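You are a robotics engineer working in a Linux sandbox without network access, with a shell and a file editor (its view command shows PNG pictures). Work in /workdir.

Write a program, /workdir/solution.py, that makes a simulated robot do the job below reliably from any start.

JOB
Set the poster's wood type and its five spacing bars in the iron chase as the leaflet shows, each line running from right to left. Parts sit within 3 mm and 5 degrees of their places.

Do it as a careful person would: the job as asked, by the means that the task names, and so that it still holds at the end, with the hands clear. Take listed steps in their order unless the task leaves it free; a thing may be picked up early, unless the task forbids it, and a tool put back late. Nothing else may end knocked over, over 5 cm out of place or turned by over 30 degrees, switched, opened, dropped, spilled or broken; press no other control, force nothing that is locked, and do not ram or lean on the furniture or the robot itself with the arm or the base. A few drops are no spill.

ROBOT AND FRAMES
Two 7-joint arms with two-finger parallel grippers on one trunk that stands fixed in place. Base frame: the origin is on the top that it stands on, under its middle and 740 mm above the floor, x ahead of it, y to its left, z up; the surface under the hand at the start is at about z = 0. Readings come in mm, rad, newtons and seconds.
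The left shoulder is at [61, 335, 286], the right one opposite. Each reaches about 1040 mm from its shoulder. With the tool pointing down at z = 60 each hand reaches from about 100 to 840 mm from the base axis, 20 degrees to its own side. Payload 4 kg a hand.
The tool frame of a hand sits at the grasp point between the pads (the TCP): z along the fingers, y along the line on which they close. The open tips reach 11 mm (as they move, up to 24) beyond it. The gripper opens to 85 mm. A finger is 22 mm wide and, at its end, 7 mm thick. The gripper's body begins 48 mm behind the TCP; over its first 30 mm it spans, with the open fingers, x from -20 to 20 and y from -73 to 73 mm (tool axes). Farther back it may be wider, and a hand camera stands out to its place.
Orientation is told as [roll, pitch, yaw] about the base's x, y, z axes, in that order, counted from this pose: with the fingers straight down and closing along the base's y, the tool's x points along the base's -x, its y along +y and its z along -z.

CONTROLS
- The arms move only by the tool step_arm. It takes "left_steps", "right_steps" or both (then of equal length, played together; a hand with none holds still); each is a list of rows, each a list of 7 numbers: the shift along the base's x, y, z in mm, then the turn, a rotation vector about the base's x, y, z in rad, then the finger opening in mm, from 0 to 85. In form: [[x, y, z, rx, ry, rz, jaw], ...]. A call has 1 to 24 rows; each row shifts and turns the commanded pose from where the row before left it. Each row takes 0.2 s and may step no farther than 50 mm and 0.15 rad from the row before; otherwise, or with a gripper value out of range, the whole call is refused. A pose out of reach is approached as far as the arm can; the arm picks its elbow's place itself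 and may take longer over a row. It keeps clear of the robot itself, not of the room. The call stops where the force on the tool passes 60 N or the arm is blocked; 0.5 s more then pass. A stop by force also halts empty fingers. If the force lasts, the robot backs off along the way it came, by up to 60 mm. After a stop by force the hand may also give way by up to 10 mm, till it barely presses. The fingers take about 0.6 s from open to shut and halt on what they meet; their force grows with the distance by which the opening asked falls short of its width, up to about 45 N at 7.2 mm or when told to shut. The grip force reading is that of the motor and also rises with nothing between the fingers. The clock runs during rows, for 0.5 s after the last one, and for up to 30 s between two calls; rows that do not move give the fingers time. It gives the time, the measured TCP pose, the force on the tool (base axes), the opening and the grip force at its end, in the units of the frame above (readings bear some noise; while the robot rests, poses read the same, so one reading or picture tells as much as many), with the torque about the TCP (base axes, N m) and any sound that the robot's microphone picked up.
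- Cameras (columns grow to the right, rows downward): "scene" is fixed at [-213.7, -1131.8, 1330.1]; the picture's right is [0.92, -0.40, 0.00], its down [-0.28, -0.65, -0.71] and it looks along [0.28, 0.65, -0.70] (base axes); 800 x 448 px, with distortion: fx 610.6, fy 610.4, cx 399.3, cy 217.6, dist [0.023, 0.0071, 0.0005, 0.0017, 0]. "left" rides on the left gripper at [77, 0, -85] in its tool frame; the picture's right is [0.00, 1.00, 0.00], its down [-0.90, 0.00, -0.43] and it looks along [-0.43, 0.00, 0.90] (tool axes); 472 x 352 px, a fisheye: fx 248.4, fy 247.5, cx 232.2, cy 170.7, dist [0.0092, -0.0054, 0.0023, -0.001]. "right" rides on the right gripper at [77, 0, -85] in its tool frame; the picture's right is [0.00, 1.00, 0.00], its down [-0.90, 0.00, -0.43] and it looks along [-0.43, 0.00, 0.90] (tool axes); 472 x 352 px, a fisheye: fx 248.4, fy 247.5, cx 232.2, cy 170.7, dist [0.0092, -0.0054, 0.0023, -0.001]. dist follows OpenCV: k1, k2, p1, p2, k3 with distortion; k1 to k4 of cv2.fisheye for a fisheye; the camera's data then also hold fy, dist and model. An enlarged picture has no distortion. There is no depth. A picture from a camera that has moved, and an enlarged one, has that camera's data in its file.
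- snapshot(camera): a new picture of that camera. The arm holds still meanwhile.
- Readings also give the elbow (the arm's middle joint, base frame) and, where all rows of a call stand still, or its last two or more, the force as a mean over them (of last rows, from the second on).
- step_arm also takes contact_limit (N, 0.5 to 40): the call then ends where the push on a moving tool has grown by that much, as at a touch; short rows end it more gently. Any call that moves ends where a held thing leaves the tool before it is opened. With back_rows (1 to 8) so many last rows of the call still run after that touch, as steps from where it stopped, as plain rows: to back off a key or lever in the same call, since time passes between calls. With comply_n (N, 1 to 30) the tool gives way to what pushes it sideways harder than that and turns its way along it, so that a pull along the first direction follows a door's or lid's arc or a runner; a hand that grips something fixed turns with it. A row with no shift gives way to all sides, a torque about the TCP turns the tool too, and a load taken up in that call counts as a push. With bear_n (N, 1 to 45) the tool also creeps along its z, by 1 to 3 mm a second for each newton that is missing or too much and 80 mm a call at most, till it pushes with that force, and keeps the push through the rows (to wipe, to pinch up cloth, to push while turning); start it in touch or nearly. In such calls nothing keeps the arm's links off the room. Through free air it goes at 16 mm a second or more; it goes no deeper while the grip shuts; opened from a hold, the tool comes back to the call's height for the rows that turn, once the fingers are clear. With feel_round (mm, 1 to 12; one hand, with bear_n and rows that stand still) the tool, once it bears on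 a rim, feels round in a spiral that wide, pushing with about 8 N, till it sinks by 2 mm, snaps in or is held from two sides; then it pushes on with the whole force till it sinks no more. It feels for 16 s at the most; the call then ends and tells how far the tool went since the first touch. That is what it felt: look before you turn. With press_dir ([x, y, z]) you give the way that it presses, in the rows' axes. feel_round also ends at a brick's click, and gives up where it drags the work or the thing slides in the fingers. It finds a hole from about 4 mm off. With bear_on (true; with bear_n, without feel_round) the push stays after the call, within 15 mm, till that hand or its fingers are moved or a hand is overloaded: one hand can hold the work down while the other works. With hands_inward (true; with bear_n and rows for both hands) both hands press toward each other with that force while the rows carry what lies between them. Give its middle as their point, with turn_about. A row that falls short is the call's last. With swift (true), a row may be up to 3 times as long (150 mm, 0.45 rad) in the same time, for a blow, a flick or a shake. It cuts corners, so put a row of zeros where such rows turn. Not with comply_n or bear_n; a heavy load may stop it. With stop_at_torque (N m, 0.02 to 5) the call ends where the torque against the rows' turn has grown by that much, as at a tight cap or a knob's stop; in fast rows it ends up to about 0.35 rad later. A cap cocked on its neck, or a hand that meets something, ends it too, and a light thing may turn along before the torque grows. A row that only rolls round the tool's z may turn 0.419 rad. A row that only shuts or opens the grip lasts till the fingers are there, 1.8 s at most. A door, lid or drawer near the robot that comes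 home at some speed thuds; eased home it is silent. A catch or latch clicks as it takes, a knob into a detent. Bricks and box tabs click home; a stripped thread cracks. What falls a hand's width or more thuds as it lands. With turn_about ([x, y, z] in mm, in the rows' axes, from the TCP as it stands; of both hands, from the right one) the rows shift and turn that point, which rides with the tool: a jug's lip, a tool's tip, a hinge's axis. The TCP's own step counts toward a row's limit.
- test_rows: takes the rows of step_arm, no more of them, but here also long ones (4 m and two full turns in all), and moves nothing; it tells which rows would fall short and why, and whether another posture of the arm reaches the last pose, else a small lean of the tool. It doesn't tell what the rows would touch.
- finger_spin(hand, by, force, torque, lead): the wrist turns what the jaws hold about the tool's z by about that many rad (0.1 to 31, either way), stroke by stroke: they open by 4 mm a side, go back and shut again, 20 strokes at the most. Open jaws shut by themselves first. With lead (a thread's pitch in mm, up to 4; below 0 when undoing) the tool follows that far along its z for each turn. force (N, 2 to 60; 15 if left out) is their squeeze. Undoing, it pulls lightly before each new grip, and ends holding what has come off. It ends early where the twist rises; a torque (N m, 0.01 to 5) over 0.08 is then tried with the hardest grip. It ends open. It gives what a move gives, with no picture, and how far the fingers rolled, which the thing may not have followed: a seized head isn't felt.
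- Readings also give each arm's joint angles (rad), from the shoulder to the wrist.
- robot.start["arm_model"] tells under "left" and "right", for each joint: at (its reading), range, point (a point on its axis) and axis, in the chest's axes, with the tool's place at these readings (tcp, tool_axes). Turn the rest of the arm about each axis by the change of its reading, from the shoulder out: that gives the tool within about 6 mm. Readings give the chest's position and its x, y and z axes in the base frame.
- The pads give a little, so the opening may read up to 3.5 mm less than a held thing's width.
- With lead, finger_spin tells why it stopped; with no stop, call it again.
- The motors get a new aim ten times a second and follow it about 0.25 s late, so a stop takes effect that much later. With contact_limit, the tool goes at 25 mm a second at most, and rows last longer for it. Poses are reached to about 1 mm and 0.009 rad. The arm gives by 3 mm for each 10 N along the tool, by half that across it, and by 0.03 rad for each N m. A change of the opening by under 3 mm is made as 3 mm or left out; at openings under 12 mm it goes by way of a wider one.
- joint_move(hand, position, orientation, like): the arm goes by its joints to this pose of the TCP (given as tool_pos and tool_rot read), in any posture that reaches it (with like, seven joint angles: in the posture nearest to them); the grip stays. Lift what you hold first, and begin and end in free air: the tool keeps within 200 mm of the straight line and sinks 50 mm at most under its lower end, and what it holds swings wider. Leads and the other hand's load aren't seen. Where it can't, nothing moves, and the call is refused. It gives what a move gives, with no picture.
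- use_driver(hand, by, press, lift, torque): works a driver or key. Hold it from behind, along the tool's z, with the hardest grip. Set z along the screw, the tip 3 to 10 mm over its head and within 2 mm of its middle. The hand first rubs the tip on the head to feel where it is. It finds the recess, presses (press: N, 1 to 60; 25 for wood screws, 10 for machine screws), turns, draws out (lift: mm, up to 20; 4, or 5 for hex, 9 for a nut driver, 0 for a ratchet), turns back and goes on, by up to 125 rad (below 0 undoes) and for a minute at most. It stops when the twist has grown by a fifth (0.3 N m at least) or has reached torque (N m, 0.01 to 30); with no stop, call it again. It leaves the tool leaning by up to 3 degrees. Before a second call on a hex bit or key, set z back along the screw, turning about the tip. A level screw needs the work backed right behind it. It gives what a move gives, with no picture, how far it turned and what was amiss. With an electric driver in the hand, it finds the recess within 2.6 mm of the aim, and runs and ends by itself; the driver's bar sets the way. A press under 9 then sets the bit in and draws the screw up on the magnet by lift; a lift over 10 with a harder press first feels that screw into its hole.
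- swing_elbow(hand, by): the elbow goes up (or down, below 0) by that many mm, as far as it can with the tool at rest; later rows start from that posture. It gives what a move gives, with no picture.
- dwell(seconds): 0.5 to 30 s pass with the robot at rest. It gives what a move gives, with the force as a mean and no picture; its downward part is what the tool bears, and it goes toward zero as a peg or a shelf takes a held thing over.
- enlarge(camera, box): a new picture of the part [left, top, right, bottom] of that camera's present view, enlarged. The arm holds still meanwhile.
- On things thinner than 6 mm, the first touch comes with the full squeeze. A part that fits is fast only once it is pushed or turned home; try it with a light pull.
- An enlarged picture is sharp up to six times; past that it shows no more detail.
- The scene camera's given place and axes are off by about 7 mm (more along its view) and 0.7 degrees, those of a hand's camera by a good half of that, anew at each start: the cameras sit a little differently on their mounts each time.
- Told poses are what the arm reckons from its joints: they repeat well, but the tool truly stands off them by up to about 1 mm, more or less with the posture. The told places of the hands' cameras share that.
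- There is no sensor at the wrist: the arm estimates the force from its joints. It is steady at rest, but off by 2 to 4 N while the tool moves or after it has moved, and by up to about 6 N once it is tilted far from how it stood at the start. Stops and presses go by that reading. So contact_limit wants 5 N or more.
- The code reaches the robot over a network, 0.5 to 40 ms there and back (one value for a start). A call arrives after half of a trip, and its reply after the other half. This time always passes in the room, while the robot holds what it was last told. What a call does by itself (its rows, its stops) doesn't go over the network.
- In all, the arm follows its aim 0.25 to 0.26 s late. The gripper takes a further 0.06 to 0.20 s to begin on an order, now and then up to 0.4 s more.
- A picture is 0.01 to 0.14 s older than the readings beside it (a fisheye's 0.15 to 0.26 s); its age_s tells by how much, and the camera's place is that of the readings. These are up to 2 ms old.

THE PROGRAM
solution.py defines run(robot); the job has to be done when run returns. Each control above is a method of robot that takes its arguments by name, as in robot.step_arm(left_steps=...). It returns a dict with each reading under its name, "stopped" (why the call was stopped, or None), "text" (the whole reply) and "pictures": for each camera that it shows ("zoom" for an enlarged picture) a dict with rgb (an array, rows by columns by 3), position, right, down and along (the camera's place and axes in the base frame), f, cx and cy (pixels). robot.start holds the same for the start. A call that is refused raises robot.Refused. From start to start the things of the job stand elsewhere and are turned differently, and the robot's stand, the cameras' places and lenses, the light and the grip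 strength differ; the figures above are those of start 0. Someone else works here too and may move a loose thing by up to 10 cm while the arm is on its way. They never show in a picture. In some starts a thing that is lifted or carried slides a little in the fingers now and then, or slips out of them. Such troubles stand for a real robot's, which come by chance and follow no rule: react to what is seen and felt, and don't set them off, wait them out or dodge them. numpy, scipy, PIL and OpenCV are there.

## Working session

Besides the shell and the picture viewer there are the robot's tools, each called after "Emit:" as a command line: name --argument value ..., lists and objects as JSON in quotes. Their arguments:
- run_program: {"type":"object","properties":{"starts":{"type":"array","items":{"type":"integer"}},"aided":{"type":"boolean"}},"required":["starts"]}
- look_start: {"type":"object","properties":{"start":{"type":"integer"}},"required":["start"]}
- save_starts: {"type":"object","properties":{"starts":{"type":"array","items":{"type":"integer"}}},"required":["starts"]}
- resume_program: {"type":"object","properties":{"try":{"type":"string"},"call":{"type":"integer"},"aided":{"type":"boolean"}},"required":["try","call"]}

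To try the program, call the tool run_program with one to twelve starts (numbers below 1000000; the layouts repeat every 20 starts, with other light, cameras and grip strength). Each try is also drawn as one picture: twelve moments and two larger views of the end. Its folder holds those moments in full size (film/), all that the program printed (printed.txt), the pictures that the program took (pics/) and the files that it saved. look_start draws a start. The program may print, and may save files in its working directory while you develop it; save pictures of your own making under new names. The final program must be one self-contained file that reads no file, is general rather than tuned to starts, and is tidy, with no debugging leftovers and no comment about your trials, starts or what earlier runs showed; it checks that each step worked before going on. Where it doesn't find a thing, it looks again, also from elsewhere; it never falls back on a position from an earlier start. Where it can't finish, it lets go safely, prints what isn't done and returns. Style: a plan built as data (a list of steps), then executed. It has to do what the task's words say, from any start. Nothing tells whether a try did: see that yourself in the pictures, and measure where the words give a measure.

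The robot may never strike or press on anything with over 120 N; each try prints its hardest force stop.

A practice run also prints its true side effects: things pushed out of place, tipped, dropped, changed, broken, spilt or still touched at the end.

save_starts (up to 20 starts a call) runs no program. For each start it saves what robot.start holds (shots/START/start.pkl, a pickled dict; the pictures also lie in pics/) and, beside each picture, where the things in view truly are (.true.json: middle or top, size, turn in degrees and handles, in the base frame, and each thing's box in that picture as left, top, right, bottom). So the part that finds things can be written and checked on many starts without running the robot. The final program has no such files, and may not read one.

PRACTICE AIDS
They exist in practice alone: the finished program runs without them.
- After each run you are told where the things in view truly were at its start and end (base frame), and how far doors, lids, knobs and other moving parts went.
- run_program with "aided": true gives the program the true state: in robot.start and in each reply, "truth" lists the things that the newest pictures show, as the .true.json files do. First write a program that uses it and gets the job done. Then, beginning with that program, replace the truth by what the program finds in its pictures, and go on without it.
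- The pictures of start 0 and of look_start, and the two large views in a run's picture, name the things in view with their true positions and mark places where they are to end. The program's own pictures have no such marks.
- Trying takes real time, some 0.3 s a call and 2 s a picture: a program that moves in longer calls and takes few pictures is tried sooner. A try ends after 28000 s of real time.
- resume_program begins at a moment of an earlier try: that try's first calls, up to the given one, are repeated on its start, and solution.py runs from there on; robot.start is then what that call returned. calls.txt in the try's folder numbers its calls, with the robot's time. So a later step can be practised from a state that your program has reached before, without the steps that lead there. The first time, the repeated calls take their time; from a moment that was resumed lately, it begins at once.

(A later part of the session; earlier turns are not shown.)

```bash
cd /workdir; cat src/00* 2>/dev/null; cat src/20_vision.py src/30_detect.py
```

```text
# ---------------------------------------------------------------- pictures

INK, IRON, WOOD, CREASE = range(4)


class View:
    """A picture with the pose of its camera and the boxes of the gripper that stands in it."""

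    def __init__(self, picture, pose, gripper=()):
        self.rgb = cv2.GaussianBlur(picture["rgb"].astype(np.float32), (0, 0), 0.7)
        self.pose, self.gripper = pose, list(gripper)
        self.focal = np.array([picture["f"], picture.get("fy", picture["f"])], float)
        self.centre = np.array([picture["cx"], picture["cy"]], float)
        self.fisheye = np.array(picture["dist"], float) if picture.get("model") == "fisheye" else None

    @property
    def eye(self):
        return self.pose[:3, 3]

    def project(self, points):
        local = (points - self.eye) @ self.pose[:3, :3]
        if self.fisheye is None:
            return local[..., :2] / np.maximum(local[..., 2:], 1) * self.focal + self.centre
        off_axis = np.maximum(np.linalg.norm(local[..., :2], axis=-1, keepdims=True), 1e-9)
        angle = np.arctan2(off_axis, local[..., 2:])
        bent = angle * (1 + sum(k * angle ** (2 * i + 2) for i, k in enumerate(self.fisheye)))
        return local[..., :2] / off_axis * bent * self.focal + self.centre

    def sample(self, pixels):
        pixels = pixels.astype(np.float32)
        return cv2.remap(self.rgb, pixels[..., 0], pixels[..., 1], cv2.INTER_LINEAR, borderMode=cv2.BORDER_REPLICATE)

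    def shows(self, points, boxes=(), margin=0.8):
        """Which points lie in the picture with no box between them and the camera."""
        pixels = self.project(points)
        seen = np.all((pixels > 4) & (pixels < np.array(self.rgb.shape[1::-1]) - 5), axis=-1)
        if self.fisheye is not None:
            seen &= np.linalg.norm((pixels - self.centre) / self.focal, axis=-1) < 0.95
        for pose, low, high in self.gripper + list(boxes):
            eye = (self.eye - pose[:3, 3]) @ pose[:3, :3]
            ray = (points - self.eye) @ pose[:3, :3] + 1e-9
            a, b = (low - margin - eye) / ray, (high + margin - eye) / ray
            enter, leave = np.minimum(a, b).max(axis=-1), np.maximum(a, b).min(axis=-1)
            seen &= ~((enter < leave) & (enter < 0.985) & (leave > 0))
        return seen

    def pixel_size(self, point):
        return float(np.linalg.norm(point - self.eye) / self.focal[0])


def warmth(rgb):
    """Wood is warm in light and shade alike; ink and iron are not."""
    return (rgb[..., 0] - rgb[..., 2]) / (rgb[..., 0] + rgb[..., 2] + 16)


def along(start, end, spacing, margin):
    length = np.linalg.norm(end - start)
    count = max(1, int((length - 2 * margin) / spacing))
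    inset = min(margin / length, 0.4)
    share = inset + (1 - 2 * inset) * (np.arange(count) + 0.5) / count
    return start + share[:, None] * (end - start), np.tile((end - start) / length, (count, 1))


def model_edges(kind, eye):
    """Samples on the edges seen from `eye` (part frame): points, directions, outward normals, sorts."""
    found = []

    def add(points, directions, outward, sort):
        found.append((points, directions, np.tile(outward, (len(points), 1)), np.full(len(points), sort)))

    x, y, z = SIZE[kind]
    low, high = np.array([-x / 2, -y / 2, 0]), np.array([x / 2, y / 2, z])
    spacing = 1.6 if kind in GLYPHS else 3.0
    for axis in range(3):
        for sides in ((0, 0), (0, 1), (1, 0), (1, 1)):
            start, outward, facing = low.copy(), np.zeros(3), 0
            for other, side in zip(((axis + 1) % 3, (axis + 2) % 3), sides):
                start[other], outward[other] = (high if side else low)[other], 2 * side - 1
                facing += int((eye[other] - start[other]) * outward[other] > 0)
            if facing:
                end = start.copy()
                end[axis] = high[axis]
                sort = CREASE if facing == 2 else IRON if kind == "chase" else WOOD
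                add(*along(start, end, spacing if high[axis] - low[axis] > 50 else 1.6, 1.5), outward, sort)
    if kind == "chase":
        ring = np.array([(1, 1), (-1, 1), (-1, -1), (1, -1)]) * CHASE_WELL / 2
        for a, b in zip(ring, np.roll(ring, -1, axis=0)):
            add(*along(np.r_[a, z], np.r_[b, z], spacing, 3), np.r_[-(a + b), 0], CREASE)
    for outline in GLYPHS.get(kind, ()) if eye[2] > TYPE_HEIGHT + 5 else ():
        for a, b in zip(np.array(outline, float), np.roll(outline, -1, axis=0)):
            outward = np.array([b[1] - a[1], a[0] - b[0], 0]) / np.linalg.norm(b - a)
            wall_seen = outward[:2] @ (eye[:2] - a) > 0
            top = TYPE_BODY if wall_seen else TYPE_HEIGHT
            points, directions = along(np.r_[a, top], np.r_[b, top], 1.2, 0.8)
            beside = points + 0.9 * outward
            other = TYPE_BODY + TYPE_HEIGHT - top
            through = beside + (eye - beside) * ((other - top) / (eye[2] - top))
            free = ~inked(kind, through) & ~inked(kind, beside)
            if not wall_seen:
                free &= np.all(np.abs(through[:, :2]) < high[:2] + 0.3, axis=1)
            add(points[free], directions[free], outward, INK)
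    return [np.concatenate(column) for column in zip(*found)]


@dataclass
class Match:
    """Edge samples of a part, each with the pixel where the picture shows that edge."""
    view: View
    points: np.ndarray
    normals: np.ndarray
    pixels: np.ndarray
    weights: np.ndarray
    sorts: np.ndarray

    def misses(self, pose):
        return np.sum((self.view.project(carry(pose, self.points)) - self.pixels) * self.normals, axis=1)


def match_edges(view, kind, pose, radius, boxes=(), creases=True):
    """Search across each model edge, up to `radius` pixels, for the step in colour that belongs there."""
    points, directions, outward, sorts = model_edges(kind, carry(inverse(pose), view.eye))
    keep = view.shows(carry(pose, points), boxes) & (creases | (sorts != CREASE))
    if keep.sum() < 8:
        return None
    points, directions, outward, sorts = points[keep], directions[keep], outward[keep], sorts[keep]
    pixels = view.project(carry(pose, points))
    tangents = view.project(carry(pose, points + 0.1 * directions)) - pixels
    tangents /= np.linalg.norm(tangents, axis=1, keepdims=True) + 1e-12
    normals = tangents[:, ::-1] * (1, -1)
    normals *= np.where(np.sum((view.project(carry(pose, points + 0.1 * outward)) - pixels) * normals, 1) < 0, -1, 1)[:, None]

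    pad = 5
    steps = np.arange(-int(2 * radius) - pad, int(2 * radius) + pad + 1) / 2
    lines = pixels[:, None] + steps[:, None] * normals[:, None]
    profile = sum(view.sample(lines + shift * tangents[:, None]) for shift in (-1.5, 0, 1.5)) / 3
    slope = np.linalg.norm(profile[:, 2:] - profile[:, :-2], axis=2)[:, pad - 2:2 - pad]
    inner, outer = profile[:, :-2 * pad], profile[:, 2 * pad:]
    warmer = warmth(inner) - warmth(outer)
    brighter = np.log((inner.sum(2) + 30) / (outer.sum(2) + 30))
    sort = sorts[:, None]
    gate = np.select([sort == INK, sort == IRON, sort == WOOD],
                     [np.clip(-warmer / 0.1, 0, 1), np.clip(-brighter / 0.4, 0, 1), np.clip(0.25 + warmer / 0.05, 0, 1)], 0.6)
    before, here, after = slope[:, :-2], slope[:, 1:-1], slope[:, 2:]
    contrast = here / (profile[:, pad:-pad].mean(2) + 40)
    strength = gate * np.clip((contrast - 0.02) / 0.12, 0, 1) * ((here >= before) & (here > after))
    offsets = steps[pad:-pad]
    best = np.argmax(strength * contrast ** 0.3 * np.exp(-0.5 * (offsets / radius) ** 2), axis=1)
    at = np.arange(len(points)), best
    fraction = 0.25 * (before[at] - after[at]) / np.minimum(before[at] - 2 * here[at] + after[at], -1e-6)
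    found = pixels + (offsets[best] + np.clip(fraction, -0.25, 0.25))[:, None] * normals
    return Match(view, points, normals, found, strength[at], sorts)


@dataclass
class Fit:
    pose: np.ndarray
    quality: float


def fit_part(views, kind, guess, spread, boxes=(), search=None):
    """Refine a pose by its edges. `spread`: how far the guess may be off along and about the part's axes."""
    spread = np.array(spread, float)
    pivot = pose_of((0, 0, height_of(kind) / 2))

    def posed(change):
        return guess @ pivot @ pose_of(change[:3], change[3:]) @ inverse(pivot)

    change = np.zeros(6)
    search = 2.5 * spread[:2].max() if search is None else search
    for share in (1, 0.6, 0.3, 0.15, 0, 0):
        radii = [max(2.0, share * search / view.pixel_size(guess[:3, 3])) for view in views]
        pairs = [(match_edges(view, kind, posed(change), radius, boxes, share < 0.5), radius)
                 for view, radius in zip(views, radii)]
        pairs = [(match, radius) for match, radius in pairs if match]
        if not pairs:
            return Fit(guess, 0.0)
        weights = np.concatenate([match.weights for match, _ in pairs])
        scale = np.concatenate([np.full(len(match.points), radius / 4) for match, radius in pairs])

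        def misses(at):
            pose = posed(at)
            return np.concatenate([match.misses(pose) for match, _ in pairs])

        base = misses(change)
        slopes = np.stack([(misses(change + 1e-4 * unit) - base) / 1e-4 for unit in np.eye(6)], axis=1)
        step = np.zeros(6)
        for widen in (3, 2, 1, 1, 1):
            trust = weights / (1 + ((base + slopes @ step) / (widen * scale)) ** 2) / (3 * scale) ** 2
            step = -np.linalg.solve((slopes.T * trust) @ slopes + np.diag(spread ** -2.0),
                                    (slopes.T * trust) @ base + change / spread ** 2)
        change = change + step
    pose = posed(change)
    telling = np.concatenate([match.sorts == (INK if (match.sorts == INK).sum() > 10 else IRON if kind == "chase" else WOOD)
                              for match, _ in pairs])
    tolerance = np.concatenate([np.full(len(match.points), max(1.0, 0.3 / match.view.pixel_size(pose[:3, 3])))
                                for match, _ in pairs])
    good = (np.abs(misses(change)) < tolerance) * np.clip(3 * weights, 0, 1)
    return Fit(pose, float(good[telling].sum() / max(telling.sum(), 15)))


# ---------------------------------------------------------------- finding things

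WORK_AREA = (60, 560, -600, 600)


@dataclass(eq=False)
class Part:
    kind: str
    pose: np.ndarray

    @property
    def box(self):
        return box_of(self.kind, self.pose)

    @property
    def middle(self):
        return carry(self.pose, (0, 0, height_of(self.kind) / 2))


class TopView:
    """The pictures laid flat on a level plane, each place from the camera that is most nearly over it."""

    def __init__(self, views, area, z, cell):
        self.cell = cell
        self.x, self.y = np.meshgrid(np.arange(area[0], area[1], cell), np.arange(area[2], area[3], cell))
        points = np.stack([self.x, self.y, np.full(self.x.shape, z)], axis=-1)
        self.rgb = np.zeros(points.shape, np.float32)
        slant = np.full(self.x.shape, np.inf)
        for view in views:
            own = np.linalg.norm(points[..., :2] - view.eye[:2], axis=-1) / (view.eye[2] - z)
            better = view.shows(points, margin=3) & (own < slant)
            self.rgb[better], slant[better] = view.sample(view.project(points))[better], own[better]
        self.seen = np.isfinite(slant)

    def search(self, feature, template, half, angles, floor, least):
        """Peaks (score, x, y, yaw) of the correlation with a turned template; it is NaN where it doesn't care."""
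        feature = np.where(self.seen, feature, np.median(feature[self.seen]) if self.seen.any() else 0).astype(np.float32)
        reach = int(np.hypot(*half) / self.cell) + 1
        fine = (np.arange(2 * (2 * reach + 1)) - 2 * reach - 0.5) * self.cell / 2
        grid = np.stack(np.meshgrid(fine, fine), axis=-1)
        best, best_yaw = np.zeros_like(feature), np.zeros_like(feature)
        for yaw in angles:
            local = grid @ level(0, 0, 0, yaw)[:2, :2]
            values = template(local).astype(np.float32)
            window = np.all(np.abs(local) < half, axis=-1) & np.isfinite(values)
            values = np.where(window, values - values[window].mean(), 0)
            kernel, window = (cv2.resize(k.astype(np.float32), None, fx=0.5, fy=0.5, interpolation=cv2.INTER_AREA)
                              for k in (values, window))
            mean, square = (cv2.filter2D(f, -1, window / window.sum()) for f in (feature, feature ** 2))
            scatter = np.sqrt((np.maximum(square - mean ** 2, 0) + floor ** 2) * window.sum())
            score = cv2.filter2D(feature, -1, kernel / np.linalg.norm(kernel)) / scatter
            best_yaw[score > best] = yaw
            best = np.maximum(best, score)
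        peaks = (best == cv2.dilate(best, np.ones((7, 7)))) & (best > least)
        return sorted(zip(best[peaks].tolist(), self.x[peaks], self.y[peaks], best_yaw[peaks].tolist()), reverse=True)


def turns(step, full=360):
    return np.radians(np.arange(0, full, step))


def inside(points, half_x, half_y):
    return (np.abs(points[..., 0]) < half_x) & (np.abs(points[..., 1]) < half_y)


def find_chase(views, z):
    """The chase's pose, with the top of the poster away from the robot, or None."""
    top = TopView(views, WORK_AREA, z + SIZE["chase"][2], 4)
    x, y = np.array(SIZE["chase"][:2]) / 2
    peaks = top.search(-np.log(top.rgb[..., 0] + 30),
                       lambda p: np.where(inside(p, x - 15, y - 15), np.nan, inside(p, x, y)),
                       (x + 12, y + 12), turns(3, 180), 0.1, 0.45)
    for _, px, py, yaw in peaks[:3]:
        guess = level(px, py, z, yaw - np.pi)
        nearest = min(views, key=lambda view: -view.shows(carry(guess, model_edges("chase", (0, 0, 300))[0])).sum())
        fit = fit_part([nearest], "chase", guess, (5, 5, 6, 0.01, 0.01, 0.04))
        if fit.quality > 0.6:
            return fit.pose
    return None


def redness(rgb):
    red, green, blue = np.moveaxis(np.log(rgb + 10), -1, 0)
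    return (red + blue) / 2 - green


def candidates(views, area, z):
    """Rough (score, kind, pose) guesses of the upright type and the bars in an area."""
    found = []
    top = TopView(views, area, z + TYPE_HEIGHT - 1, 2)
    ink = -np.clip(warmth(top.rgb), 0.02, 0.22)
    for kind in GLYPHS:
        half = (max(SIZE[kind][0] / 2 + 1, 10), TYPE_LENGTH / 2 + 2)
        peaks = top.search(ink, lambda p: inked(kind, p), half, turns(7.5, 180 if kind in SYMMETRIC else 360), 0.02, 0.5)
        found += [(score, kind, level(x, y, z, yaw)) for score, x, y, yaw in peaks[:10]]
    top = TopView(views, area, z + BAR - 3, 2.5)
    for kind, feature in (("short bar", redness(top.rgb)), ("long bar", warmth(top.rgb))):
        x, y = np.array(SIZE[kind][:2]) / 2 + 1
        peaks = top.search(feature, lambda p: inside(p, x, y), (x + 9, y + 9), turns(2.5, 180), 0.01, 0.4)
        found += [(score, kind, level(x, y, z, yaw)) for score, x, y, yaw in peaks[:8]]
    return found


def best_views(views, kind, pose, count=2):
    """The pictures that show the most of a part, the steepest first."""
    corners = corners_of(box_of(kind, pose))
    points = np.vstack([corners, (corners + corners.mean(0)) / 2])

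    def merit(view):
        return view.shows(points).mean() - 0.3 * np.linalg.norm(view.eye[:2] - pose[:2, 3]) / view.eye[2]

    return [view for view in sorted(views, key=merit, reverse=True)[:count] if view.shows(points).mean() > 0.3]


def find_parts(views, area, z, known=()):
    """The parts that lie in an area, other than the `known` boxes."""
    rated = []
    for score, kind, guess in candidates(views, area, z):
        near = best_views(views, kind, guess, 1 if kind in GLYPHS else 2)
        if near and not any(overlap(box_of(kind, guess), box, -4) for box in known):
            fit = fit_part(near, kind, guess, (2, 2, 2, 0.003, 0.003, 0.07 if kind in GLYPHS else 0.03), search=4)
            if fit.quality > 0.6:
                rated.append((score + fit.quality, Part(kind, fit.pose)))
    parts = []
    for _, part in sorted(rated, key=lambda pair: -pair[0]):
        if not any(overlap(part.box, other.box, -3) for other in parts):
            parts.append(part)
    return parts
```

```bash
cd /workdir; cat src/40_arm.py src/50_job.py
```

```text
# ---------------------------------------------------------------- the arms

HAND_LENGTH = 310.0             # from the wrist's middle to the TCP
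WRIST_NEAREST, WRIST_FARTHEST = 250.0, 720.0
ROLL_MARGIN = 0.4               # kept from the ends of the wrist's roll
OPEN = 85.0


class Trouble(Exception):
    """A step didn't go as planned; the job looks again and carries on from what it finds."""


def camera_pose(picture):
    pose = pose_of(picture["position"])
    pose[:3, :3] = Rotation.from_matrix(np.array([picture[axis] for axis in ("right", "down", "along")]).T).as_matrix()
    return pose


def raised(pose, by):
    return pose_of((0, 0, by)) @ pose


@dataclass
class Shot:
    """A picture and the state of the arm that took it."""
    arm: "Arm"
    picture: dict
    tool: np.ndarray
    opening: float

    def view(self):
        return View(self.picture, self.tool @ self.arm.mount, gripper_boxes(self.tool, self.opening))


class Arm:
    """One arm. Its tool pose is as the robot tells it: z up along the fingers, y the closing line."""

    def __init__(self, robot, side):
        self.robot, self.side = robot, side
        start = robot.start
        self.read(start)
        self.shoulder = (np.array(start["chest position"])
                         + np.array(start["arm_model"][side]["point"][1]) @ np.array(start["chest axes"]))
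        self.lens = start["pictures"][side]
        self.mount = inverse(self.tool) @ camera_pose(self.lens)
        self.aim, self.jaw = self.tool.copy(), OPEN
        self.yaw = yaw_of(self.tool)
        self.holding = None

    def read(self, reply):
        self.tool = pose_of(reply[f"{self.side}_tool_pos"])
        self.tool[:3, :3] = Rotation.from_euler("xyz", reply[f"{self.side}_tool_rot"]).as_matrix()
        self.opening = reply[f"{self.side}_opening"]
        self.elbow = np.array(reply[f"{self.side}_elbow"])

    def wrist(self, tool):
        return carry(tool, (0, 0, HAND_LENGTH)) - self.shoulder

    def roll(self, tool):
        """How far the wrist is rolled from the one end of its range."""
        wrist = self.wrist(tool)
        return (np.arctan2(wrist[1], wrist[0]) - yaw_of(tool)) % (2 * np.pi)

    def reaches(self, *tools):
        return all(WRIST_NEAREST <= np.linalg.norm(self.wrist(tool)) <= WRIST_FARTHEST
                   and ROLL_MARGIN < self.roll(tool) < 2 * np.pi - ROLL_MARGIN for tool in tools)

    def within_reach(self, tool):
        """The pose, shifted level toward or away from the shoulder as far as is needed to reach it."""
        wrist = self.wrist(tool)
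        span = np.linalg.norm(wrist[:2])
        wanted = np.sqrt(max(np.clip(np.linalg.norm(wrist), WRIST_NEAREST - 2, WRIST_FARTHEST + 2) ** 2 - wrist[2] ** 2, 1))
        return pose_of((*(wrist[:2] * (wanted / span - 1)), 0)) @ tool

    def path(self, target, pace):
        """Poses from the present aim to the target, turning the way that the wrist allows."""
        wrist = self.wrist(target)
        yaw = np.arctan2(wrist[1], wrist[0]) - self.roll(target)
        leans = [turn_of(inverse(level(0, 0, 0, yaw_of(pose))) @ pose) for pose in (self.aim, target)]
        start_yaw = self.yaw + wrap(yaw_of(self.aim) - self.yaw)
        shift = target[:3, 3] - self.aim[:3, 3]
        swing = abs(yaw - start_yaw) + np.linalg.norm(leans[1] - leans[0])
        count = int(max(np.linalg.norm(shift) / pace, swing / 0.14)) + 1
        self.yaw = yaw
        return [self.within_reach(level(*(self.aim[:3, 3] + s * shift), start_yaw + s * (yaw - start_yaw))
                                  @ pose_of(turn=leans[0] + s * (leans[1] - leans[0])))
                for s in np.arange(1, count + 1) / count]

    def send(self, rows, **options):
        reply = self.robot.step_arm(**{f"{self.side}_steps": [[float(v) for v in row] for row in rows]}, **options)
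        self.read(reply)
        return reply

    def move(self, *targets, pace=35.0, touch=None, rest=0):
        """Go through the targets. False where a touch of `touch` newtons ended the move."""
        rows = []
        for target in targets:
            for pose in self.path(target, pace):
                shift, turn = pose[:3, 3] - self.aim[:3, 3], turn_of(pose @ inverse(self.aim))
                pieces = int(np.linalg.norm(shift) / 49) + 1
                rows += [[*shift / pieces, *turn / pieces, self.jaw]] * pieces
                self.aim = pose
        rows += [[0] * 6 + [self.jaw]] * rest
        stopped = None
        while rows and not stopped:
            stopped = self.send(rows[:24], **({"contact_limit": touch} if touch else {}))["stopped"]
            rows = rows[24:]
        miss = self.tool[:3, 3] - self.aim[:3, 3]
        twist = turn_of(self.tool @ inverse(self.aim))
        astray = np.linalg.norm(miss) > 3 or np.linalg.norm(twist) > 0.03
        if stopped or astray:
            self.aim = self.tool.copy()
            wrist = self.wrist(self.tool)
            self.yaw = np.arctan2(wrist[1], wrist[0]) - self.roll(self.tool)
        else:
            self.aim[:3, :3] = pose_of(turn=0.3 * twist)[:3, :3] @ self.aim[:3, :3]
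            self.aim[:3, 3] += 0.35 * miss
        self.check_hold()
        if (stopped and not touch) or (astray and not stopped):
            raise Trouble(f"the {self.side} arm didn't get there: {stopped or 'it fell short'}")
        return not stopped

    def settle(self, target, tolerance=0.3):
        """Correct the pose till the readings are on the target, or as near as the joints go."""
        for _ in range(4):
            if np.linalg.norm((self.tool - target)[:2, 3]) < tolerance and abs(wrap(yaw_of(self.tool) - yaw_of(target))) < 0.008:
                break
            self.move(target)

    def travel(self, target, height, rest=0):
        """Go to a pose with the TCP no lower than `height` on the way."""
        target = self.within_reach(target)
        up = raised(self.aim, max(0.0, height - self.aim[2, 3]))
        over = raised(target, max(0.0, height - target[2, 3]))
        stops = [pose for pose, near in ((up, self.aim), (over, target)) if pose[2, 3] - near[2, 3] > 1]
        self.move(*stops, target, rest=rest)

    def set_jaw(self, opening):
        self.jaw = float(np.clip(opening, 0, OPEN))
        self.send([[0] * 6 + [self.jaw]] * 2)

    def check_hold(self):
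        if self.holding and self.opening < self.holding - 5:
            self.holding = None
            raise Trouble("the part slipped out of the fingers")

    def let_go(self, by=6.0):
        self.holding = None
        self.set_jaw(self.opening + by)

    def shoot(self, points=None):
        """Take a picture: the whole view, or the part of it that holds these points."""
        if points is None:
            picture = self.robot.snapshot(camera=self.side)["pictures"][self.side]
        else:
            pixels = View(self.lens, self.tool @ self.mount).project(points)
            size = np.array(self.lens["rgb"].shape[1::-1])
            low = np.clip(pixels.min(0), 0, size - 40)
            high = np.clip(pixels.max(0), low + 40, size)
            picture = self.robot.enlarge(camera=self.side, box=[int(v) for v in (*low, *high)])["pictures"]["zoom"]
        return Shot(self, picture, self.tool.copy(), self.opening)


def around(kind, pose, margin):
    """Points that frame a part, for an enlarged picture."""
    _, low, high = box_of(kind, pose)
    spans = [np.linspace(low[i] - margin, high[i] + margin, 3) for i in (0, 1)]
    return carry(pose, [(x, y, z) for x in spans[0] for y in spans[1] for z in (0, high[2])])


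# ---------------------------------------------------------------- the plan


@dataclass(eq=False)
class Step:
    """One part and its place in the chase. `toward` points to where it is to close up."""
    kind: str
    x: float
    y: float
    toward: tuple
    bias: float = 0.0           # type keeps a little to the right, to leave room for the line's last block
    last: bool = False

    def __str__(self):
        return f"{self.kind} at ({self.x:.0f}, {self.y:.0f})"


def line_of_type(text, y):
    """The blocks of one line, from right to left."""
    steps, edge = [], SIZE["long bar"][0] / 2
    for index, kind in enumerate(text):
        steps.append(Step(kind, edge - TYPE_WIDTH[kind] / 2, y, (1, 0), 0.3 + 0.18 * index, index == len(text) - 1))
        edge -= TYPE_WIDTH[kind] + GAP
    return steps


SIDE_X, END_Y = (np.array(CHASE_WELL) - BAR) / 2 - GAP
LINE_Y = END_Y / 2
PLAN = [
    Step("short bar", SIDE_X, 0, (1, 0)),
    Step("short bar", -SIDE_X, 0, (-1, 0)),
    Step("long bar", 0, END_Y, (0, 1)),
    Step("long bar", 0, -END_Y, (0, -1)),
    *line_of_type("ATELIER", LINE_Y),
    Step("long bar", 0, 0, (0, 1)),
    *line_of_type("OUVERT!", -LINE_Y),
]

# ---------------------------------------------------------------- the job

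TOUCH = 6.0                     # N
SQUEEZE = 8.0                   # the jaws are told to close by this much past a part's width
PAD_WIDTH, FINGER_THICKNESS = 22.0, 7.2
TYPE_DEPTH, BAR_DEPTH = 6.0, 9.0    # how far the tips reach down a part's sides
STANDOFF = 12.0                 # room for a finger between a bar and its place
CLEARANCE = 10.0                # between a carried part and the tops of the rest
GOOD_PLACE, GOOD_TURN = 2.2, np.radians(3)


@dataclass
class Grip:
    """The tool's pose in the frame of the part, and the width between the pads."""
    arm: Arm
    hold: np.ndarray
    width: float


def hold_for(kind, axis, sign, depth, shift=0.0, lean=0.0):
    """A hold from above that closes along the part's X (0) or Y (1) axis."""
    along_axis = np.eye(3)[1 - axis] * shift
    tips = level(along_axis[0], along_axis[1], SIZE[kind][2] - depth, (axis - 1) * np.pi / 2 + (sign < 0) * np.pi)
    return tips @ pose_of(turn=(0, lean, 0)) @ pose_of((0, 0, tip_reach(SIZE[kind][axis])))


class Job:
    def __init__(self, robot):
        self.robot = robot
        self.arms = [Arm(robot, side) for side in ("left", "right")]
        self.chase = None
        self.board = None           # outline of an area that is known to be the flat board
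        self.loose = []
        self.placed = {}            # step -> pose in the chase's frame
        self.busy = None
        self.surveys = 0

    # ------------------------------------------------------------ the world

    @property
    def board_z(self):
        return self.chase[2, 3]

    def slot(self, step):
        return level(step.x, step.y, CHASE_FLOOR)

    def chase_boxes(self, without=None):
        return rim_boxes(self.chase) + [box_of(step.kind, self.chase @ pose) for step, pose in self.placed.items()
                                        if step is not without]

    def boxes(self, without=None):
        return self.chase_boxes(without) + [part.box for part in self.loose if part is not without]

    def travel_height(self, below=24.0):
        """The TCP's height at which what hangs this far below it clears everything."""
        return self.board_z + CHASE_FLOOR + TYPE_HEIGHT + CLEARANCE + below

    def park(self, arm):
        outward = np.sign(arm.shoulder[1])
        arm.jaw = OPEN
        arm.travel(level(*(arm.shoulder[:2] + (230, outward * 270)), 300, -np.pi / 2 - 0.8 * (outward < 0)), 220)

    def use(self, arm):
        """Give this arm the bench; the other one stands aside."""
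        if self.busy is not arm:
            for other in self.arms:
                if other is not arm:
                    self.park(other)
            if self.busy:
                arm.travel(level(*(arm.shoulder[:2] + (290, 0)), 220, -np.pi / 2), 220)
            self.busy = arm
        return arm

    def overview(self):
        """Pictures of the whole work area; each survey takes them from other places."""
        shift = (0, 70, -70)[self.surveys % 3]
        self.surveys += 1
        shots = []
        for arm in sorted(self.arms, key=lambda arm: arm is not self.busy):
            self.use(arm)
            arm.jaw = OPEN
            for y in np.sign(arm.shoulder[1]) * np.array([450, 270, 90]) + shift:
                arm.travel(level(310, y - 25, 240, -np.pi / 2) @ pose_of(turn=(0, 0.2, 0)), 200, rest=2)
                shots.append(arm.shoot(carry(arm.tool @ arm.mount, [(x, y, 100) for x in (-70, 0, 70) for y in (-55, 12)])))
        return shots

    def list_parts(self, shots):
        views = [shot.view() for shot in shots]
        self.loose = find_parts(views, WORK_AREA, self.board_z, self.chase_boxes())
        if self.board is None:
            feet = [corners_of(box) for box in self.boxes() if abs(box[0][2, 3] - self.board_z) < 4]
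            self.board = cv2.convexHull(np.vstack(feet)[:, :2].astype(np.float32))

    def survey(self):
        shots = self.overview()
        self.chase = self.same_way_round(find_chase([shot.view() for shot in shots], self.board_z))
        self.list_parts(shots)

    def same_way_round(self, pose):
        if pose is None:
            raise Trouble("the chase isn't in view")
        return pose @ level(0, 0, 0, np.pi * (abs(wrap(yaw_of(pose) - yaw_of(self.chase))) > np.pi / 2))

    def set_up(self):
        for _ in range(3):
            shots = self.overview()
            self.chase = find_chase([shot.view() for shot in shots], 10.0)
            if self.chase is not None:
                break
        else:
            raise Trouble("the chase isn't in view")
        for arm in sorted(self.arms, key=lambda arm: arm is not self.busy):
            self.calibrate(self.use(arm))
        self.list_parts(shots)

    def vantage(self, arm, turn=0.0, lean=0.0):
        """A pose from which the camera sees the whole chase past the fingers."""
        flat = level(*self.chase[:3, 3], yaw_of(self.chase))
        poses = [flat @ level(0, 0, 0, turn + flip) @ pose_of((15 + 130 * lean, 0, 200), (0, lean, 0)) for flip in (0, np.pi)]
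        return next((pose for pose in poses if arm.reaches(pose)), poses[0])

    def calibrate(self, arm):
        """Find how the camera truly sits on the hand, from views of the chase and one touch of its floor."""
        seen = []

        def sight(points):
            shot = arm.shoot(points)
            view = shot.view()
            fit = fit_part([view], "chase", self.chase, (4, 4, 4, 0.01, 0.01, 0.02))
            if fit.quality < 0.6:
                raise Trouble("the chase isn't where it was")
            seen.append((shot.tool, inverse(view.pose) @ fit.pose))
            self.chase = level(*fit.pose[:3, 3], yaw_of(fit.pose))

        arm.jaw = OPEN
        for turn, lean in ((-np.pi / 2, 0), (0, 0.4), (0, 0)):
            arm.travel(self.vantage(arm, turn, lean), 180, rest=2)
            sight(around("chase", self.chase, 12))
        over = level(*self.chase[:3, 3], yaw_of(arm.aim))
        arm.jaw = TYPE_LENGTH
        arm.move(raised(over, 50))
        if arm.move(raised(over, 14), pace=2, touch=TOUCH):
            raise Trouble("the chase's floor wasn't felt")
        floor = arm.tool[2, 3] - tip_reach(arm.opening)
        arm.move(raised(over, 75), rest=2)
< truncated lines 354-356 >
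... def misfit(x):
            mount, chase = arm.mount @ pose_of(x[:3], x[3:6]), level(*x[6:])
            errors = [inverse(chase) @ tool @ mount @ sighting for tool, sighting in seen]
            felt = (seen[-1][0] @ mount @ seen[-1][1])[2, 3] + CHASE_FLOOR - floor
            return np.concatenate([e[:3, 3] / 0.5 for e in errors] + [turn_of(e) / 0.002 for e in errors]
                                  + [[felt / 0.1], x[:3] / 5, x[3:6] / 0.015])

        solution = least_squares(misfit, np.r_[np.zeros(6), self.chase[:3, 3], yaw_of(self.chase)])
        arm.mount = arm.mount @ pose_of(solution.x[:3], solution.x[3:6])
        self.chase = level(*solution.x[6:])

    def fit_chase(self, view, boxes=()):
        """Where this picture shows the chase."""
        others = [box for box in self.boxes()[4:]] + list(boxes)
        fit = fit_part([view], "chase", self.chase, (1.5, 1.5, 1, 0.003, 0.003, 0.008), others)
        if fit.quality < 0.6:
            raise Trouble("the chase isn't where it was")
        self.chase = level(*fit.pose[:3, 3], yaw_of(fit.pose))
        return fit.pose

    def inspect(self, arm):
        """Look at the chase from above and measure all that has been set in it. Returns what is missing."""
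        arm.travel(self.vantage(arm), self.travel_height())
        arm.set_jaw(OPEN)
        view = arm.shoot(around("chase", self.chase, 8)).view()
        chase = self.fit_chase(view)
        missing = []
        for step, pose in self.placed.items():
            guess = level(*pose[:2, 3], CHASE_FLOOR, yaw_of(pose))
            fit = fit_part([view], step.kind, chase @ guess, (1.2, 1.2, 0.1, 0.001, 0.001, 0.03), self.chase_boxes(step))
            if fit.quality < (0.6 if step.kind in GLYPHS else 0.35):
                missing.append(step)
            else:
                self.placed[step] = inverse(chase) @ fit.pose
        return missing

    def error(self, step):
        """How far a set part is from its place, and by what angle."""
        pose = self.placed[step]
        return np.linalg.norm(pose[:2, 3] - (step.x, step.y)), abs(wrap(yaw_of(pose), np.pi))

    # ------------------------------------------------------------ choosing grips

    def free_for(self, tool, opening, without=None):
        """Whether the gripper has room at this pose."""
        hand = gripper_boxes(tool, opening)
        near = [box for box in self.boxes(without) if np.linalg.norm(box[0][:2, 3] - tool[:2, 3]) < 260]
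        return not any(overlap(own, box, 1.0) for own in hand for box in near)

    def facing(self, part):
        """A part that looks the same both ways round is taken the way that needs the least turn."""
        if part.kind in SYMMETRIC and abs(wrap(yaw_of(part.pose) - yaw_of(self.chase))) > np.pi / 2:
            part.pose = part.pose @ level(0, 0, 0, np.pi)

    def setting_grips(self, step, pose, without):
        """The grips that take a part from this pose straight to its place, the best first."""
        kind = step.kind
        axis = 0 if kind == "short bar" else 1
        depth = TYPE_DEPTH if kind in GLYPHS else BAR_DEPTH
        # The pads must not stand out to the right of a narrow block, where its neighbour is.
        shift = min(0.0, (SIZE[kind][0] - PAD_WIDTH) / 2 - 1.5) if kind in GLYPHS else 0.0
        rated = []
        for arm in self.arms:
            for sign in (1, -1):
                hold = hold_for(kind, axis, sign, depth, shift)
                take, put = pose @ hold, self.chase @ self.slot(step) @ hold
                stand = self.chase @ pose_of((*(-STANDOFF * np.array(step.toward)), 0)) @ self.slot(step) @ hold
                if (arm.reaches(take, raised(take, 40), put, raised(put, 40), stand)
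                        and self.free_for(take, SIZE[kind][axis] + 10, without)):
                    stretch = max(np.linalg.norm(arm.wrist(tool)) for tool in (take, put))
                    cost = stretch + 60 * (arm is not self.busy) + 80 * (sign < 0)
                    rated.append((cost, Grip(arm, hold, SIZE[kind][axis])))
        return sorted(rated, key=lambda pair: pair[0])

    def free_spots(self, part):
        """Poses on the board where this part can be put down with room all round, the roomiest first."""
        kind = part.kind
        x, y = np.meshgrid(np.arange(*WORK_AREA[:2], 20.0), np.arange(*WORK_AREA[2:], 20.0))
        spots = np.stack([x.ravel(), y.ravel(), np.full(x.size, self.board_z)], axis=1)
        room = np.array([cv2.pointPolygonTest(self.board, (px, py), True) + 20 for px, py, _ in spots])
        for pose, low, high in self.boxes(part) + [box_of("chase", self.chase)]:
            local = carry(inverse(pose), spots)
            room = np.minimum(room, np.linalg.norm(np.maximum(np.maximum(low - local, local - high), 0), axis=1))
        order = np.argsort(-room)
        return [level(*spots[i], yaw_of(self.chase)) for i in order if room[i] > np.hypot(*SIZE[kind][:2]) / 2 + 12]

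    def moving_grips(self, part):
        """Every firm grip by which an arm can lift this part where it lies, the most upright first."""
        axes = {"short bar": (0,), "long bar": (1,)}.get(part.kind, (1, 0))
        for lean in (0, 0.15, -0.15, 0.3, -0.3, 0.45, -0.45):
            for axis in axes:
                for arm in sorted(self.arms, key=lambda arm: np.linalg.norm(arm.shoulder - part.middle)):
                    for sign in (1, -1):
                        hold = hold_for(part.kind, axis, sign, SIZE[part.kind][2] - 8, 0, lean)
                        take = part.pose @ hold
                        width = SIZE[part.kind][axis]
                        if arm.reaches(take, raised(take, 40)) and self.free_for(take, width + 10, part):
                            yield Grip(arm, hold, width)

    # ------------------------------------------------------------ taking and putting down

    def take(self, part, grip):
        """Look at the part from close by, grip it and lift it."""
        arm = self.use(grip.arm)
        arm.jaw = grip.width + 14
        arm.travel(raised(part.pose @ grip.hold, 60), self.travel_height(), rest=2)
        view = arm.shoot(around(part.kind, part.pose, 12)).view()
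        fit = fit_part([view], part.kind, part.pose, (2, 2, 1, 0.003, 0.003, 0.04), self.boxes(part))
        if fit.quality < 0.7:
            raise Trouble(f"the {part.kind} isn't where it was")
        part.pose = level(*fit.pose[:3, 3], yaw_of(fit.pose))
        tool = part.pose @ grip.hold
        arm.jaw = grip.width + 10
        arm.move(raised(tool, 22))
        if not arm.move(tool, pace=5, touch=TOUCH + 2):
            raise Trouble(f"a finger met something beside the {part.kind}")
        arm.set_jaw(grip.width - SQUEEZE)
        if abs(arm.opening - grip.width + 0.7) > 3:
            arm.let_go(10)
            raise Trouble(f"the fingers didn't close on the {part.kind}")
        arm.holding = grip.width
        grip.hold = inverse(part.pose) @ arm.tool
        self.loose.remove(part)
        arm.move(raised(arm.aim, self.carry_height(part.kind, grip) - arm.aim[2, 3]), pace=15)

    def carry_height(self, kind, grip):
        turned = grip.arm.tool @ inverse(grip.hold)
        return self.travel_height(grip.arm.tool[2, 3] - corners_of(box_of(kind, turned))[:, 2].min())

    def look_in_hand(self, kind, grip):
        """Measure how the part sits between the fingers."""
        arm = grip.arm
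        guess = arm.tool @ inverse(grip.hold)
        view = arm.shoot(around(kind, guess, 8)).view()
        closing = np.abs(grip.hold[:3, 1]) > 0.7
        spread = np.r_[np.where(closing, 0.8, 1.5), np.where(closing, 0.03 if kind in GLYPHS else 0.01, 0.006)]
        fit = fit_part([view], kind, guess, spread)
        if fit.quality < 0.6:
            raise Trouble(f"the {kind} has shifted in the fingers")
        grip.hold = inverse(fit.pose) @ arm.tool

    def put_down(self, kind, grip, spot):
        arm = grip.arm
        tool = spot @ grip.hold
        arm.travel(raised(tool, 14), self.carry_height(kind, grip))
        arm.move(raised(tool, -3), pace=2, touch=TOUCH)
        self.loose.append(Part(kind, spot))
        arm.let_go(10)
        arm.move(raised(arm.aim, 45), pace=20)

    def bring_in_reach(self, part, step):
        """Move a part to a free spot from which one arm can set it."""
        spots = [spot for spot in self.free_spots(part)[:40] if self.setting_grips(step, spot, part)]
        for grip in self.moving_grips(part):
            for spot in spots:
                if grip.arm.reaches(spot @ grip.hold, raised(spot @ grip.hold, 40)):
                    self.take(part, grip)
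                    self.put_down(part.kind, grip, spot)
                    return
        raise Trouble(f"no grip reaches the {part.kind}")

    # ------------------------------------------------------------ setting

    def span_between(self, left, right):
        """The X of the faces that two set parts turn to each other."""
        faces = [corners_of(box_of(step.kind, self.placed[step]))[:, 0] for step in (left, right)]
        return np.sort(faces[0])[4:].mean(), np.sort(faces[1])[:4].mean()

    def hover(self, step, grip, over):
        """Hold the part over a pose in the chase; see it and the chase from there. Returns the chase's pose."""
        arm = grip.arm
        height = self.carry_height(step.kind, grip)
        tool = self.chase @ over @ grip.hold
        arm.travel(raised(tool, height - tool[2, 3]), height, rest=2)
        self.look_in_hand(step.kind, grip)
        return self.fit_chase(arm.shoot().view(), [box_of(step.kind, arm.tool @ inverse(grip.hold))])

    def set_bar(self, step, grip):
        """Lower a bar, one end first, a finger's thickness short of its place."""
        arm, toward = grip.arm, np.array(step.toward, float)
        lengthwise = np.array([abs(toward[1]), abs(toward[0]), 0])
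        length = SIZE[step.kind] @ lengthwise
        ends = (-CHASE_WELL[1] / 2, CHASE_WELL[1] / 2) if step.kind == "short bar" else self.span_between(PLAN[1], PLAN[0])
        play = np.clip((ends[1] - ends[0] - length) / 2, 0.3, 1.0)
        centre = np.r_[(step.x, step.y) - STANDOFF * toward, CHASE_FLOOR] + lengthwise * np.mean(ends)
        chase = self.hover(step, grip, pose_of(centre))
        hinge = pose_of(lengthwise * length / 2)

        def tool(shift, height, slope=0.0):
            dipped = hinge @ pose_of(turn=np.cross((0, 0, 1), lengthwise) * slope) @ inverse(hinge)
            return chase @ pose_of(centre + lengthwise * shift + (0, 0, height)) @ dipped @ grip.hold

        slope, rim = 8 / length, SIZE["chase"][2] - CHASE_FLOOR
        arm.move(tool(-2.5, rim + 3, slope))
        arm.settle(tool(-2.5, rim + 3, slope), 0.5)
        way = tool(-2.5, rim - 4, slope), tool(play, rim - 4, slope), tool(play, rim - 4), tool(0, 4)
        if not arm.move(*way, pace=2, touch=TOUCH + 3):
            raise Trouble(f"the {step.kind} caught on the way in")
        self.seat(step, grip, chase, tool(0, -1))

    def set_type(self, step, grip):
        """Lower a block a little clear of its neighbours, then close it up to its place."""
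        arm = grip.arm
        x, y, clear = step.x + step.bias, step.y, np.array([-2.0, -2.0])
        if step.last:
            x, clear[0] = np.mean(self.span_between(PLAN[1], PLAN[PLAN.index(step) - 1])), 0
        elif PLAN[PLAN.index(step) + 1].last:
            clear[0] = -1.5
        if step.y < 0:
            y, clear[1] = step.y + GAP, 0
        chase = self.hover(step, grip, level(x, y, CHASE_FLOOR))

        def tool(offset, height):
            return chase @ level(x + offset[0], y + offset[1], CHASE_FLOOR + height) @ grip.hold

        tips = corners_of(gripper_boxes(inverse(chase) @ tool((0, 0), 0), grip.width)[1])[:, 2].min()
        lowest = max(-0.5, CHASE_FLOOR + SIZE["long bar"][2] + 0.3 - tips)
        arm.move(tool(clear, TYPE_HEIGHT + 1))
        arm.settle(tool(clear, TYPE_HEIGHT + 1))
        if not arm.move(tool(clear, lowest + 2), pace=3, touch=TOUCH):
            raise Trouble(f"the {step.kind} caught on the way in")
        if clear.any():
            arm.move(tool((0, 0), lowest + 2), pace=1, touch=TOUCH + 3)
        self.seat(step, grip, chase, tool((0, 0), lowest))

    def seat(self, step, grip, chase, tool):
        """Lower the part the last bit, let go and lift the fingers clear."""
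        arm = grip.arm
        arm.move(tool, pace=1.5, touch=TOUCH)
        pose = inverse(chase) @ arm.tool @ inverse(grip.hold)
        if pose[2, 3] > CHASE_FLOOR + 5:
            raise Trouble(f"the {step.kind} didn't go down")
        self.placed[step] = pose
        arm.let_go(5)
        arm.move(raised(arm.aim, 20), pace=10)

    def push_home(self, step, arm):
        """Slide a bar to its place with the back of a finger."""
        toward = np.array([*step.toward, 0.0])
        now = self.placed[step][:3, 3] * (1, 1, 0)
        home = now + toward * (toward[:2] @ ((step.x, step.y) - now[:2]) + (3 * GAP if step.x == step.y == 0 else GAP))
        back = BAR / 2 + FINGER_THICKNESS
        yaw = wrap(yaw_of(inverse(self.chase) @ arm.aim))
        yaw = round(yaw / (np.pi / 2)) * np.pi / 2

        def tool(point, height):
            return self.chase @ level(point[0], point[1], CHASE_FLOOR + height + tip_reach(0), yaw)

        start = now - toward * (back + 4)
        arm.set_jaw(0)
        arm.move(tool(start, TYPE_HEIGHT + 3))
        if not arm.move(tool(start, 6), pace=5, touch=TOUCH + 2):
            raise Trouble(f"no room for a finger beside the {step.kind}")
        arm.move(tool(home - toward * (back - 0.5), 6), pace=1.5, touch=TOUCH)
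        self.placed[step] = level(home[0], home[1], CHASE_FLOOR)
        arm.move(tool(home - toward * (back + 3), 6), tool(home - toward * (back + 3), TYPE_HEIGHT + 5), pace=12)

    def work_on(self, step):
        """Take the next action toward having this step done."""
        parts = [part for part in self.loose if part.kind == step.kind]
        if not parts:
            raise Trouble(f"no {step.kind} is in view")
        options = []
        for part in parts:
            self.facing(part)
            options += [(cost, part, grip) for cost, grip in self.setting_grips(step, part.pose, part)]
        if not options:
            self.bring_in_reach(parts[0], step)
            return
        _, part, grip = min(options, key=lambda option: option[0])
        self.take(part, grip)
        if step.kind in GLYPHS:
            self.set_type(step, grip)
        else:
            self.set_bar(step, grip)
            self.push_home(step, grip.arm)
        missing = self.inspect(grip.arm)
        if missing:
            raise Trouble(f"not seen in the chase: {', '.join(map(str, missing))}")

    def execute(self):
        self.set_up()
        for step in PLAN:
            while step not in self.placed:
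                self.work_on(step)
        for arm in self.arms:
            self.park(arm)


def run(robot):
    Job(robot).execute()
```

```bash
cd /workdir; cat dev/lib.py dev/tail.py; ls runs runs/009*; nproc; free -g
```

```text
import pickle, json, sys, glob, os
for f in sorted(x[:-3] for x in os.listdir('/workdir/src') if x.endswith('.py')): exec(compile(open(f'/workdir/src/{f}.py').read(),f,'exec'))
np.set_printoptions(suppress=True,precision=2,linewidth=170)
def told(p):
    T=np.eye(4); T[:3,:3]=Rotation.from_matrix(np.array([p['right'],p['down'],p['along']]).T).as_matrix(); T[:3,3]=p['position']; return T
def toolpose(l):
    T=np.eye(4); T[:3,:3]=Rotation.from_euler('xyz',l['rot']).as_matrix(); T[:3,3]=l['pos']; return T
def draw(view,items,K=2,boxes=(),im=None):
    if im is None: im=cv2.resize(view.rgb.astype(np.uint8),None,fx=K,fy=K,interpolation=cv2.INTER_CUBIC)
    for kind,pose in items:
        P,_,_,S=model_edges(kind,carry(inverse(pose),view.eye)); W=carry(pose,P); k=view.shows(W,boxes)
        for u,s in zip(view.project(W[k]),S[k]):
            cv2.circle(im,tuple((((u+.5)*K-.5)*16).astype(int).tolist()),14,[(0,255,0),(255,0,255),(0,80,255),(255,255,0)][s],-1,cv2.LINE_AA,4)
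    return im
def sheet(ims,n,path='/tmp/a.png'):
    h=max(i.shape[0] for i in ims); w=max(i.shape[1] for i in ims)
    out=np.zeros((h*((len(ims)+n-1)//n),w*n,3),np.uint8)
    for k,i in enumerate(ims): out[k//n*h:k//n*h+i.shape[0],k%n*w:k%n*w+i.shape[1]]=i
    cv2.imwrite(path,out[...,::-1])
class Run:
    def __init__(self,d):
        self.d=d if os.path.isdir(d) else glob.glob(f'/workdir/runs/{d}*')[0]
        D=pickle.load(open(self.d+'/dev.pkl','rb')); self.shots,self.fits=D['shots'],D['fits']
        self.files=[f for f in sorted(glob.glob(self.d+'/pics/*.png'),key=lambda f:int(os.path.basename(f).split('_')[0])) if not os.path.basename(f).startswith('000')]
    def view(self,i,mount=None):
        s=self.shots[i]; p=dict(s['picture']); p['rgb']=cv2.imread(self.files[i])[...,::-1]
        return View(p,s['tool']@(s['mount'] if mount is None else mount),gripper_boxes(s['tool'],s['opening']))
    def mount(self,side): return [s['mount'] for s in self.shots if s['side']==side][-1]
    def show(self,ids,K=1,n=4,path='/tmp/a.png'):
        ims=[]
        for i in ids:
            v=self.view(i); im=cv2.resize(v.rgb.astype(np.uint8),None,fx=K,fy=K,interpolation=cv2.INTER_CUBIC)
            for f in self.fits:
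                if f['shot']==i: im=draw(v,[(f['kind'],f['pose'])],K,f['boxes'],im)
            cv2.putText(im,str(i),(4,18),0,.6,(255,255,255),2); ims.append(im)
        sheet(ims,n,path)


# ---- development logging
import pickle, traceback, time as _time
_LOG = open("dev.txt", "w")
_SHOTS, _FITS = [], []
def _say(*a):
    print(*a, file=_LOG, flush=True)
def _p(T):
    return "[%.1f %.1f %.1f | %.1f %.1f %.1f]" % (*T[:3, 3], *np.degrees(turn_of(T)))
_CLK = [0.0, 0]
_fit0 = fit_part
def fit_part(views, kind, guess, spread, boxes=(), search=None, **kw):
    import sys
    f = _fit0(views, kind, guess, spread, boxes, search, **kw)
    who = sys._getframe(1).f_code.co_name
    if who not in ("find_parts", "find_chase", "find_tumbled") and not who.startswith("<"):
        _FITS.append(dict(who=who, kind=kind, guess=guess, spread=spread, boxes=list(boxes), pose=f.pose, q=f.quality, shot=len(_SHOTS) - 1, cam=views[0].pose, call=_CLK[1]))
        if who != "inspect" or f.quality < 0.75:
            _say("   fit", who, kind, "shot", len(_SHOTS) - 1, "q%.2f" % f.quality, _p(inverse(guess) @ f.pose))
    return f
_send0, _shoot0 = Arm.send, Arm.shoot
def _send(self, rows, **o):
    r = _send0(self, rows, **o); _CLK[0] = r["clock"]; _CLK[1] += 1
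    F = np.array(r[self.side + "_ft_force"])
    if r["stopped"] or np.linalg.norm(F) > 5:
        _say("   send", _CLK[1], self.side, _p(self.tool), "F", F, "open", self.opening, (r["stopped"] or "")[:110])
    extra = [l for l in r["text"].splitlines() if not l.startswith(("left_", "right_", "clock", "chest", "stopped", "left joints", "right joints"))]
    if extra: _say("   text", _CLK[1], extra)
    return r
def _shoot(self, points=None):
    s = _shoot0(self, points); _CLK[1] += 1
    _SHOTS.append(dict(side=self.side, picture={k: v for k, v in s.picture.items() if k != "rgb"}, tool=s.tool, opening=s.opening, mount=self.mount, call=_CLK[1], elbow=self.elbow))
    return s
Arm.send, Arm.shoot = _send, _shoot
def _wrap(name):
    f0 = getattr(Job, name)
    def f(self, *a, **k):
        def d(x):
            return x.side if isinstance(x, Arm) else f"{x.kind}{_p(x.pose)}" if isinstance(x, Part) else f"{x.arm.side}{_p(x.hold)}" if isinstance(x, Grip) else _p(x) if isinstance(x, np.ndarray) and x.shape == (4, 4) else str(x)[:60]
        if name != "list_parts": _say(f"t={_CLK[0]:.0f} c={_CLK[1]}", name, *[d(x) for x in a])
        try:
            r = f0(self, *a, **k)
        except Trouble as e:
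            _say("   TROUBLE", name, e); raise
        if name == "inspect":
            _say("   set:", " ".join("%s(%.1f,%.1f,%.1f)" % (s.kind[0] if len(s.kind) > 1 else s.kind, p[0, 3] - s.x, p[1, 3] - s.y, np.degrees(wrap(yaw_of(p), np.pi))) for s, p in self.placed.items()), "elbow", a[0].elbow)
        if name == "list_parts":
            _say("   parts", len(self.loose), " ".join("%s(%.0f,%.0f,%.0f,%.0f)" % (p.kind, *p.pose[:3, 3], np.degrees(yaw_of(p.pose))) for p in self.loose))
        if name == "calibrate":
            _say("   mount", _p(a[0].mount), "chase", _p(self.chase))
        if name == "seat":
            s = a[0]; _say("   seat", _p(inverse(self.slot(s)) @ self.placed[s]))
        return r
    setattr(Job, name, f)
for _n in ("calibrate", "list_parts", "survey", "work_on", "take", "put_down", "inspect", "seat", "push_home", "recover", "correct", "turn_over", "lift_out"):
    if hasattr(Job, _n): _wrap(_n)
_run0 = run
def run(robot):
    t0 = _time.time()
    try:
        _run0(robot)
    except Exception:
        _say(traceback.format_exc()); print(traceback.format_exc()[-400:])
    _say("END t=%.0f calls=%d real=%.0f" % (_CLK[0], _CLK[1], _time.time() - t0))
    pickle.dump(dict(shots=_SHOTS, fits=_FITS), open("dev.pkl", "wb"))
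runs:
002_start1
003_start2
004_start2
005_start2
006_start2
007_start0
007_start2
008_start2
009_start2

runs/009_start2:
calls.txt
dev.pkl
dev.txt
film
film.png
pics
printed.txt
solution.py
2
               total        used        free      shared  buff/cache   available
Mem:               3           0           3           0           0           3
Swap:              0           0           0
```

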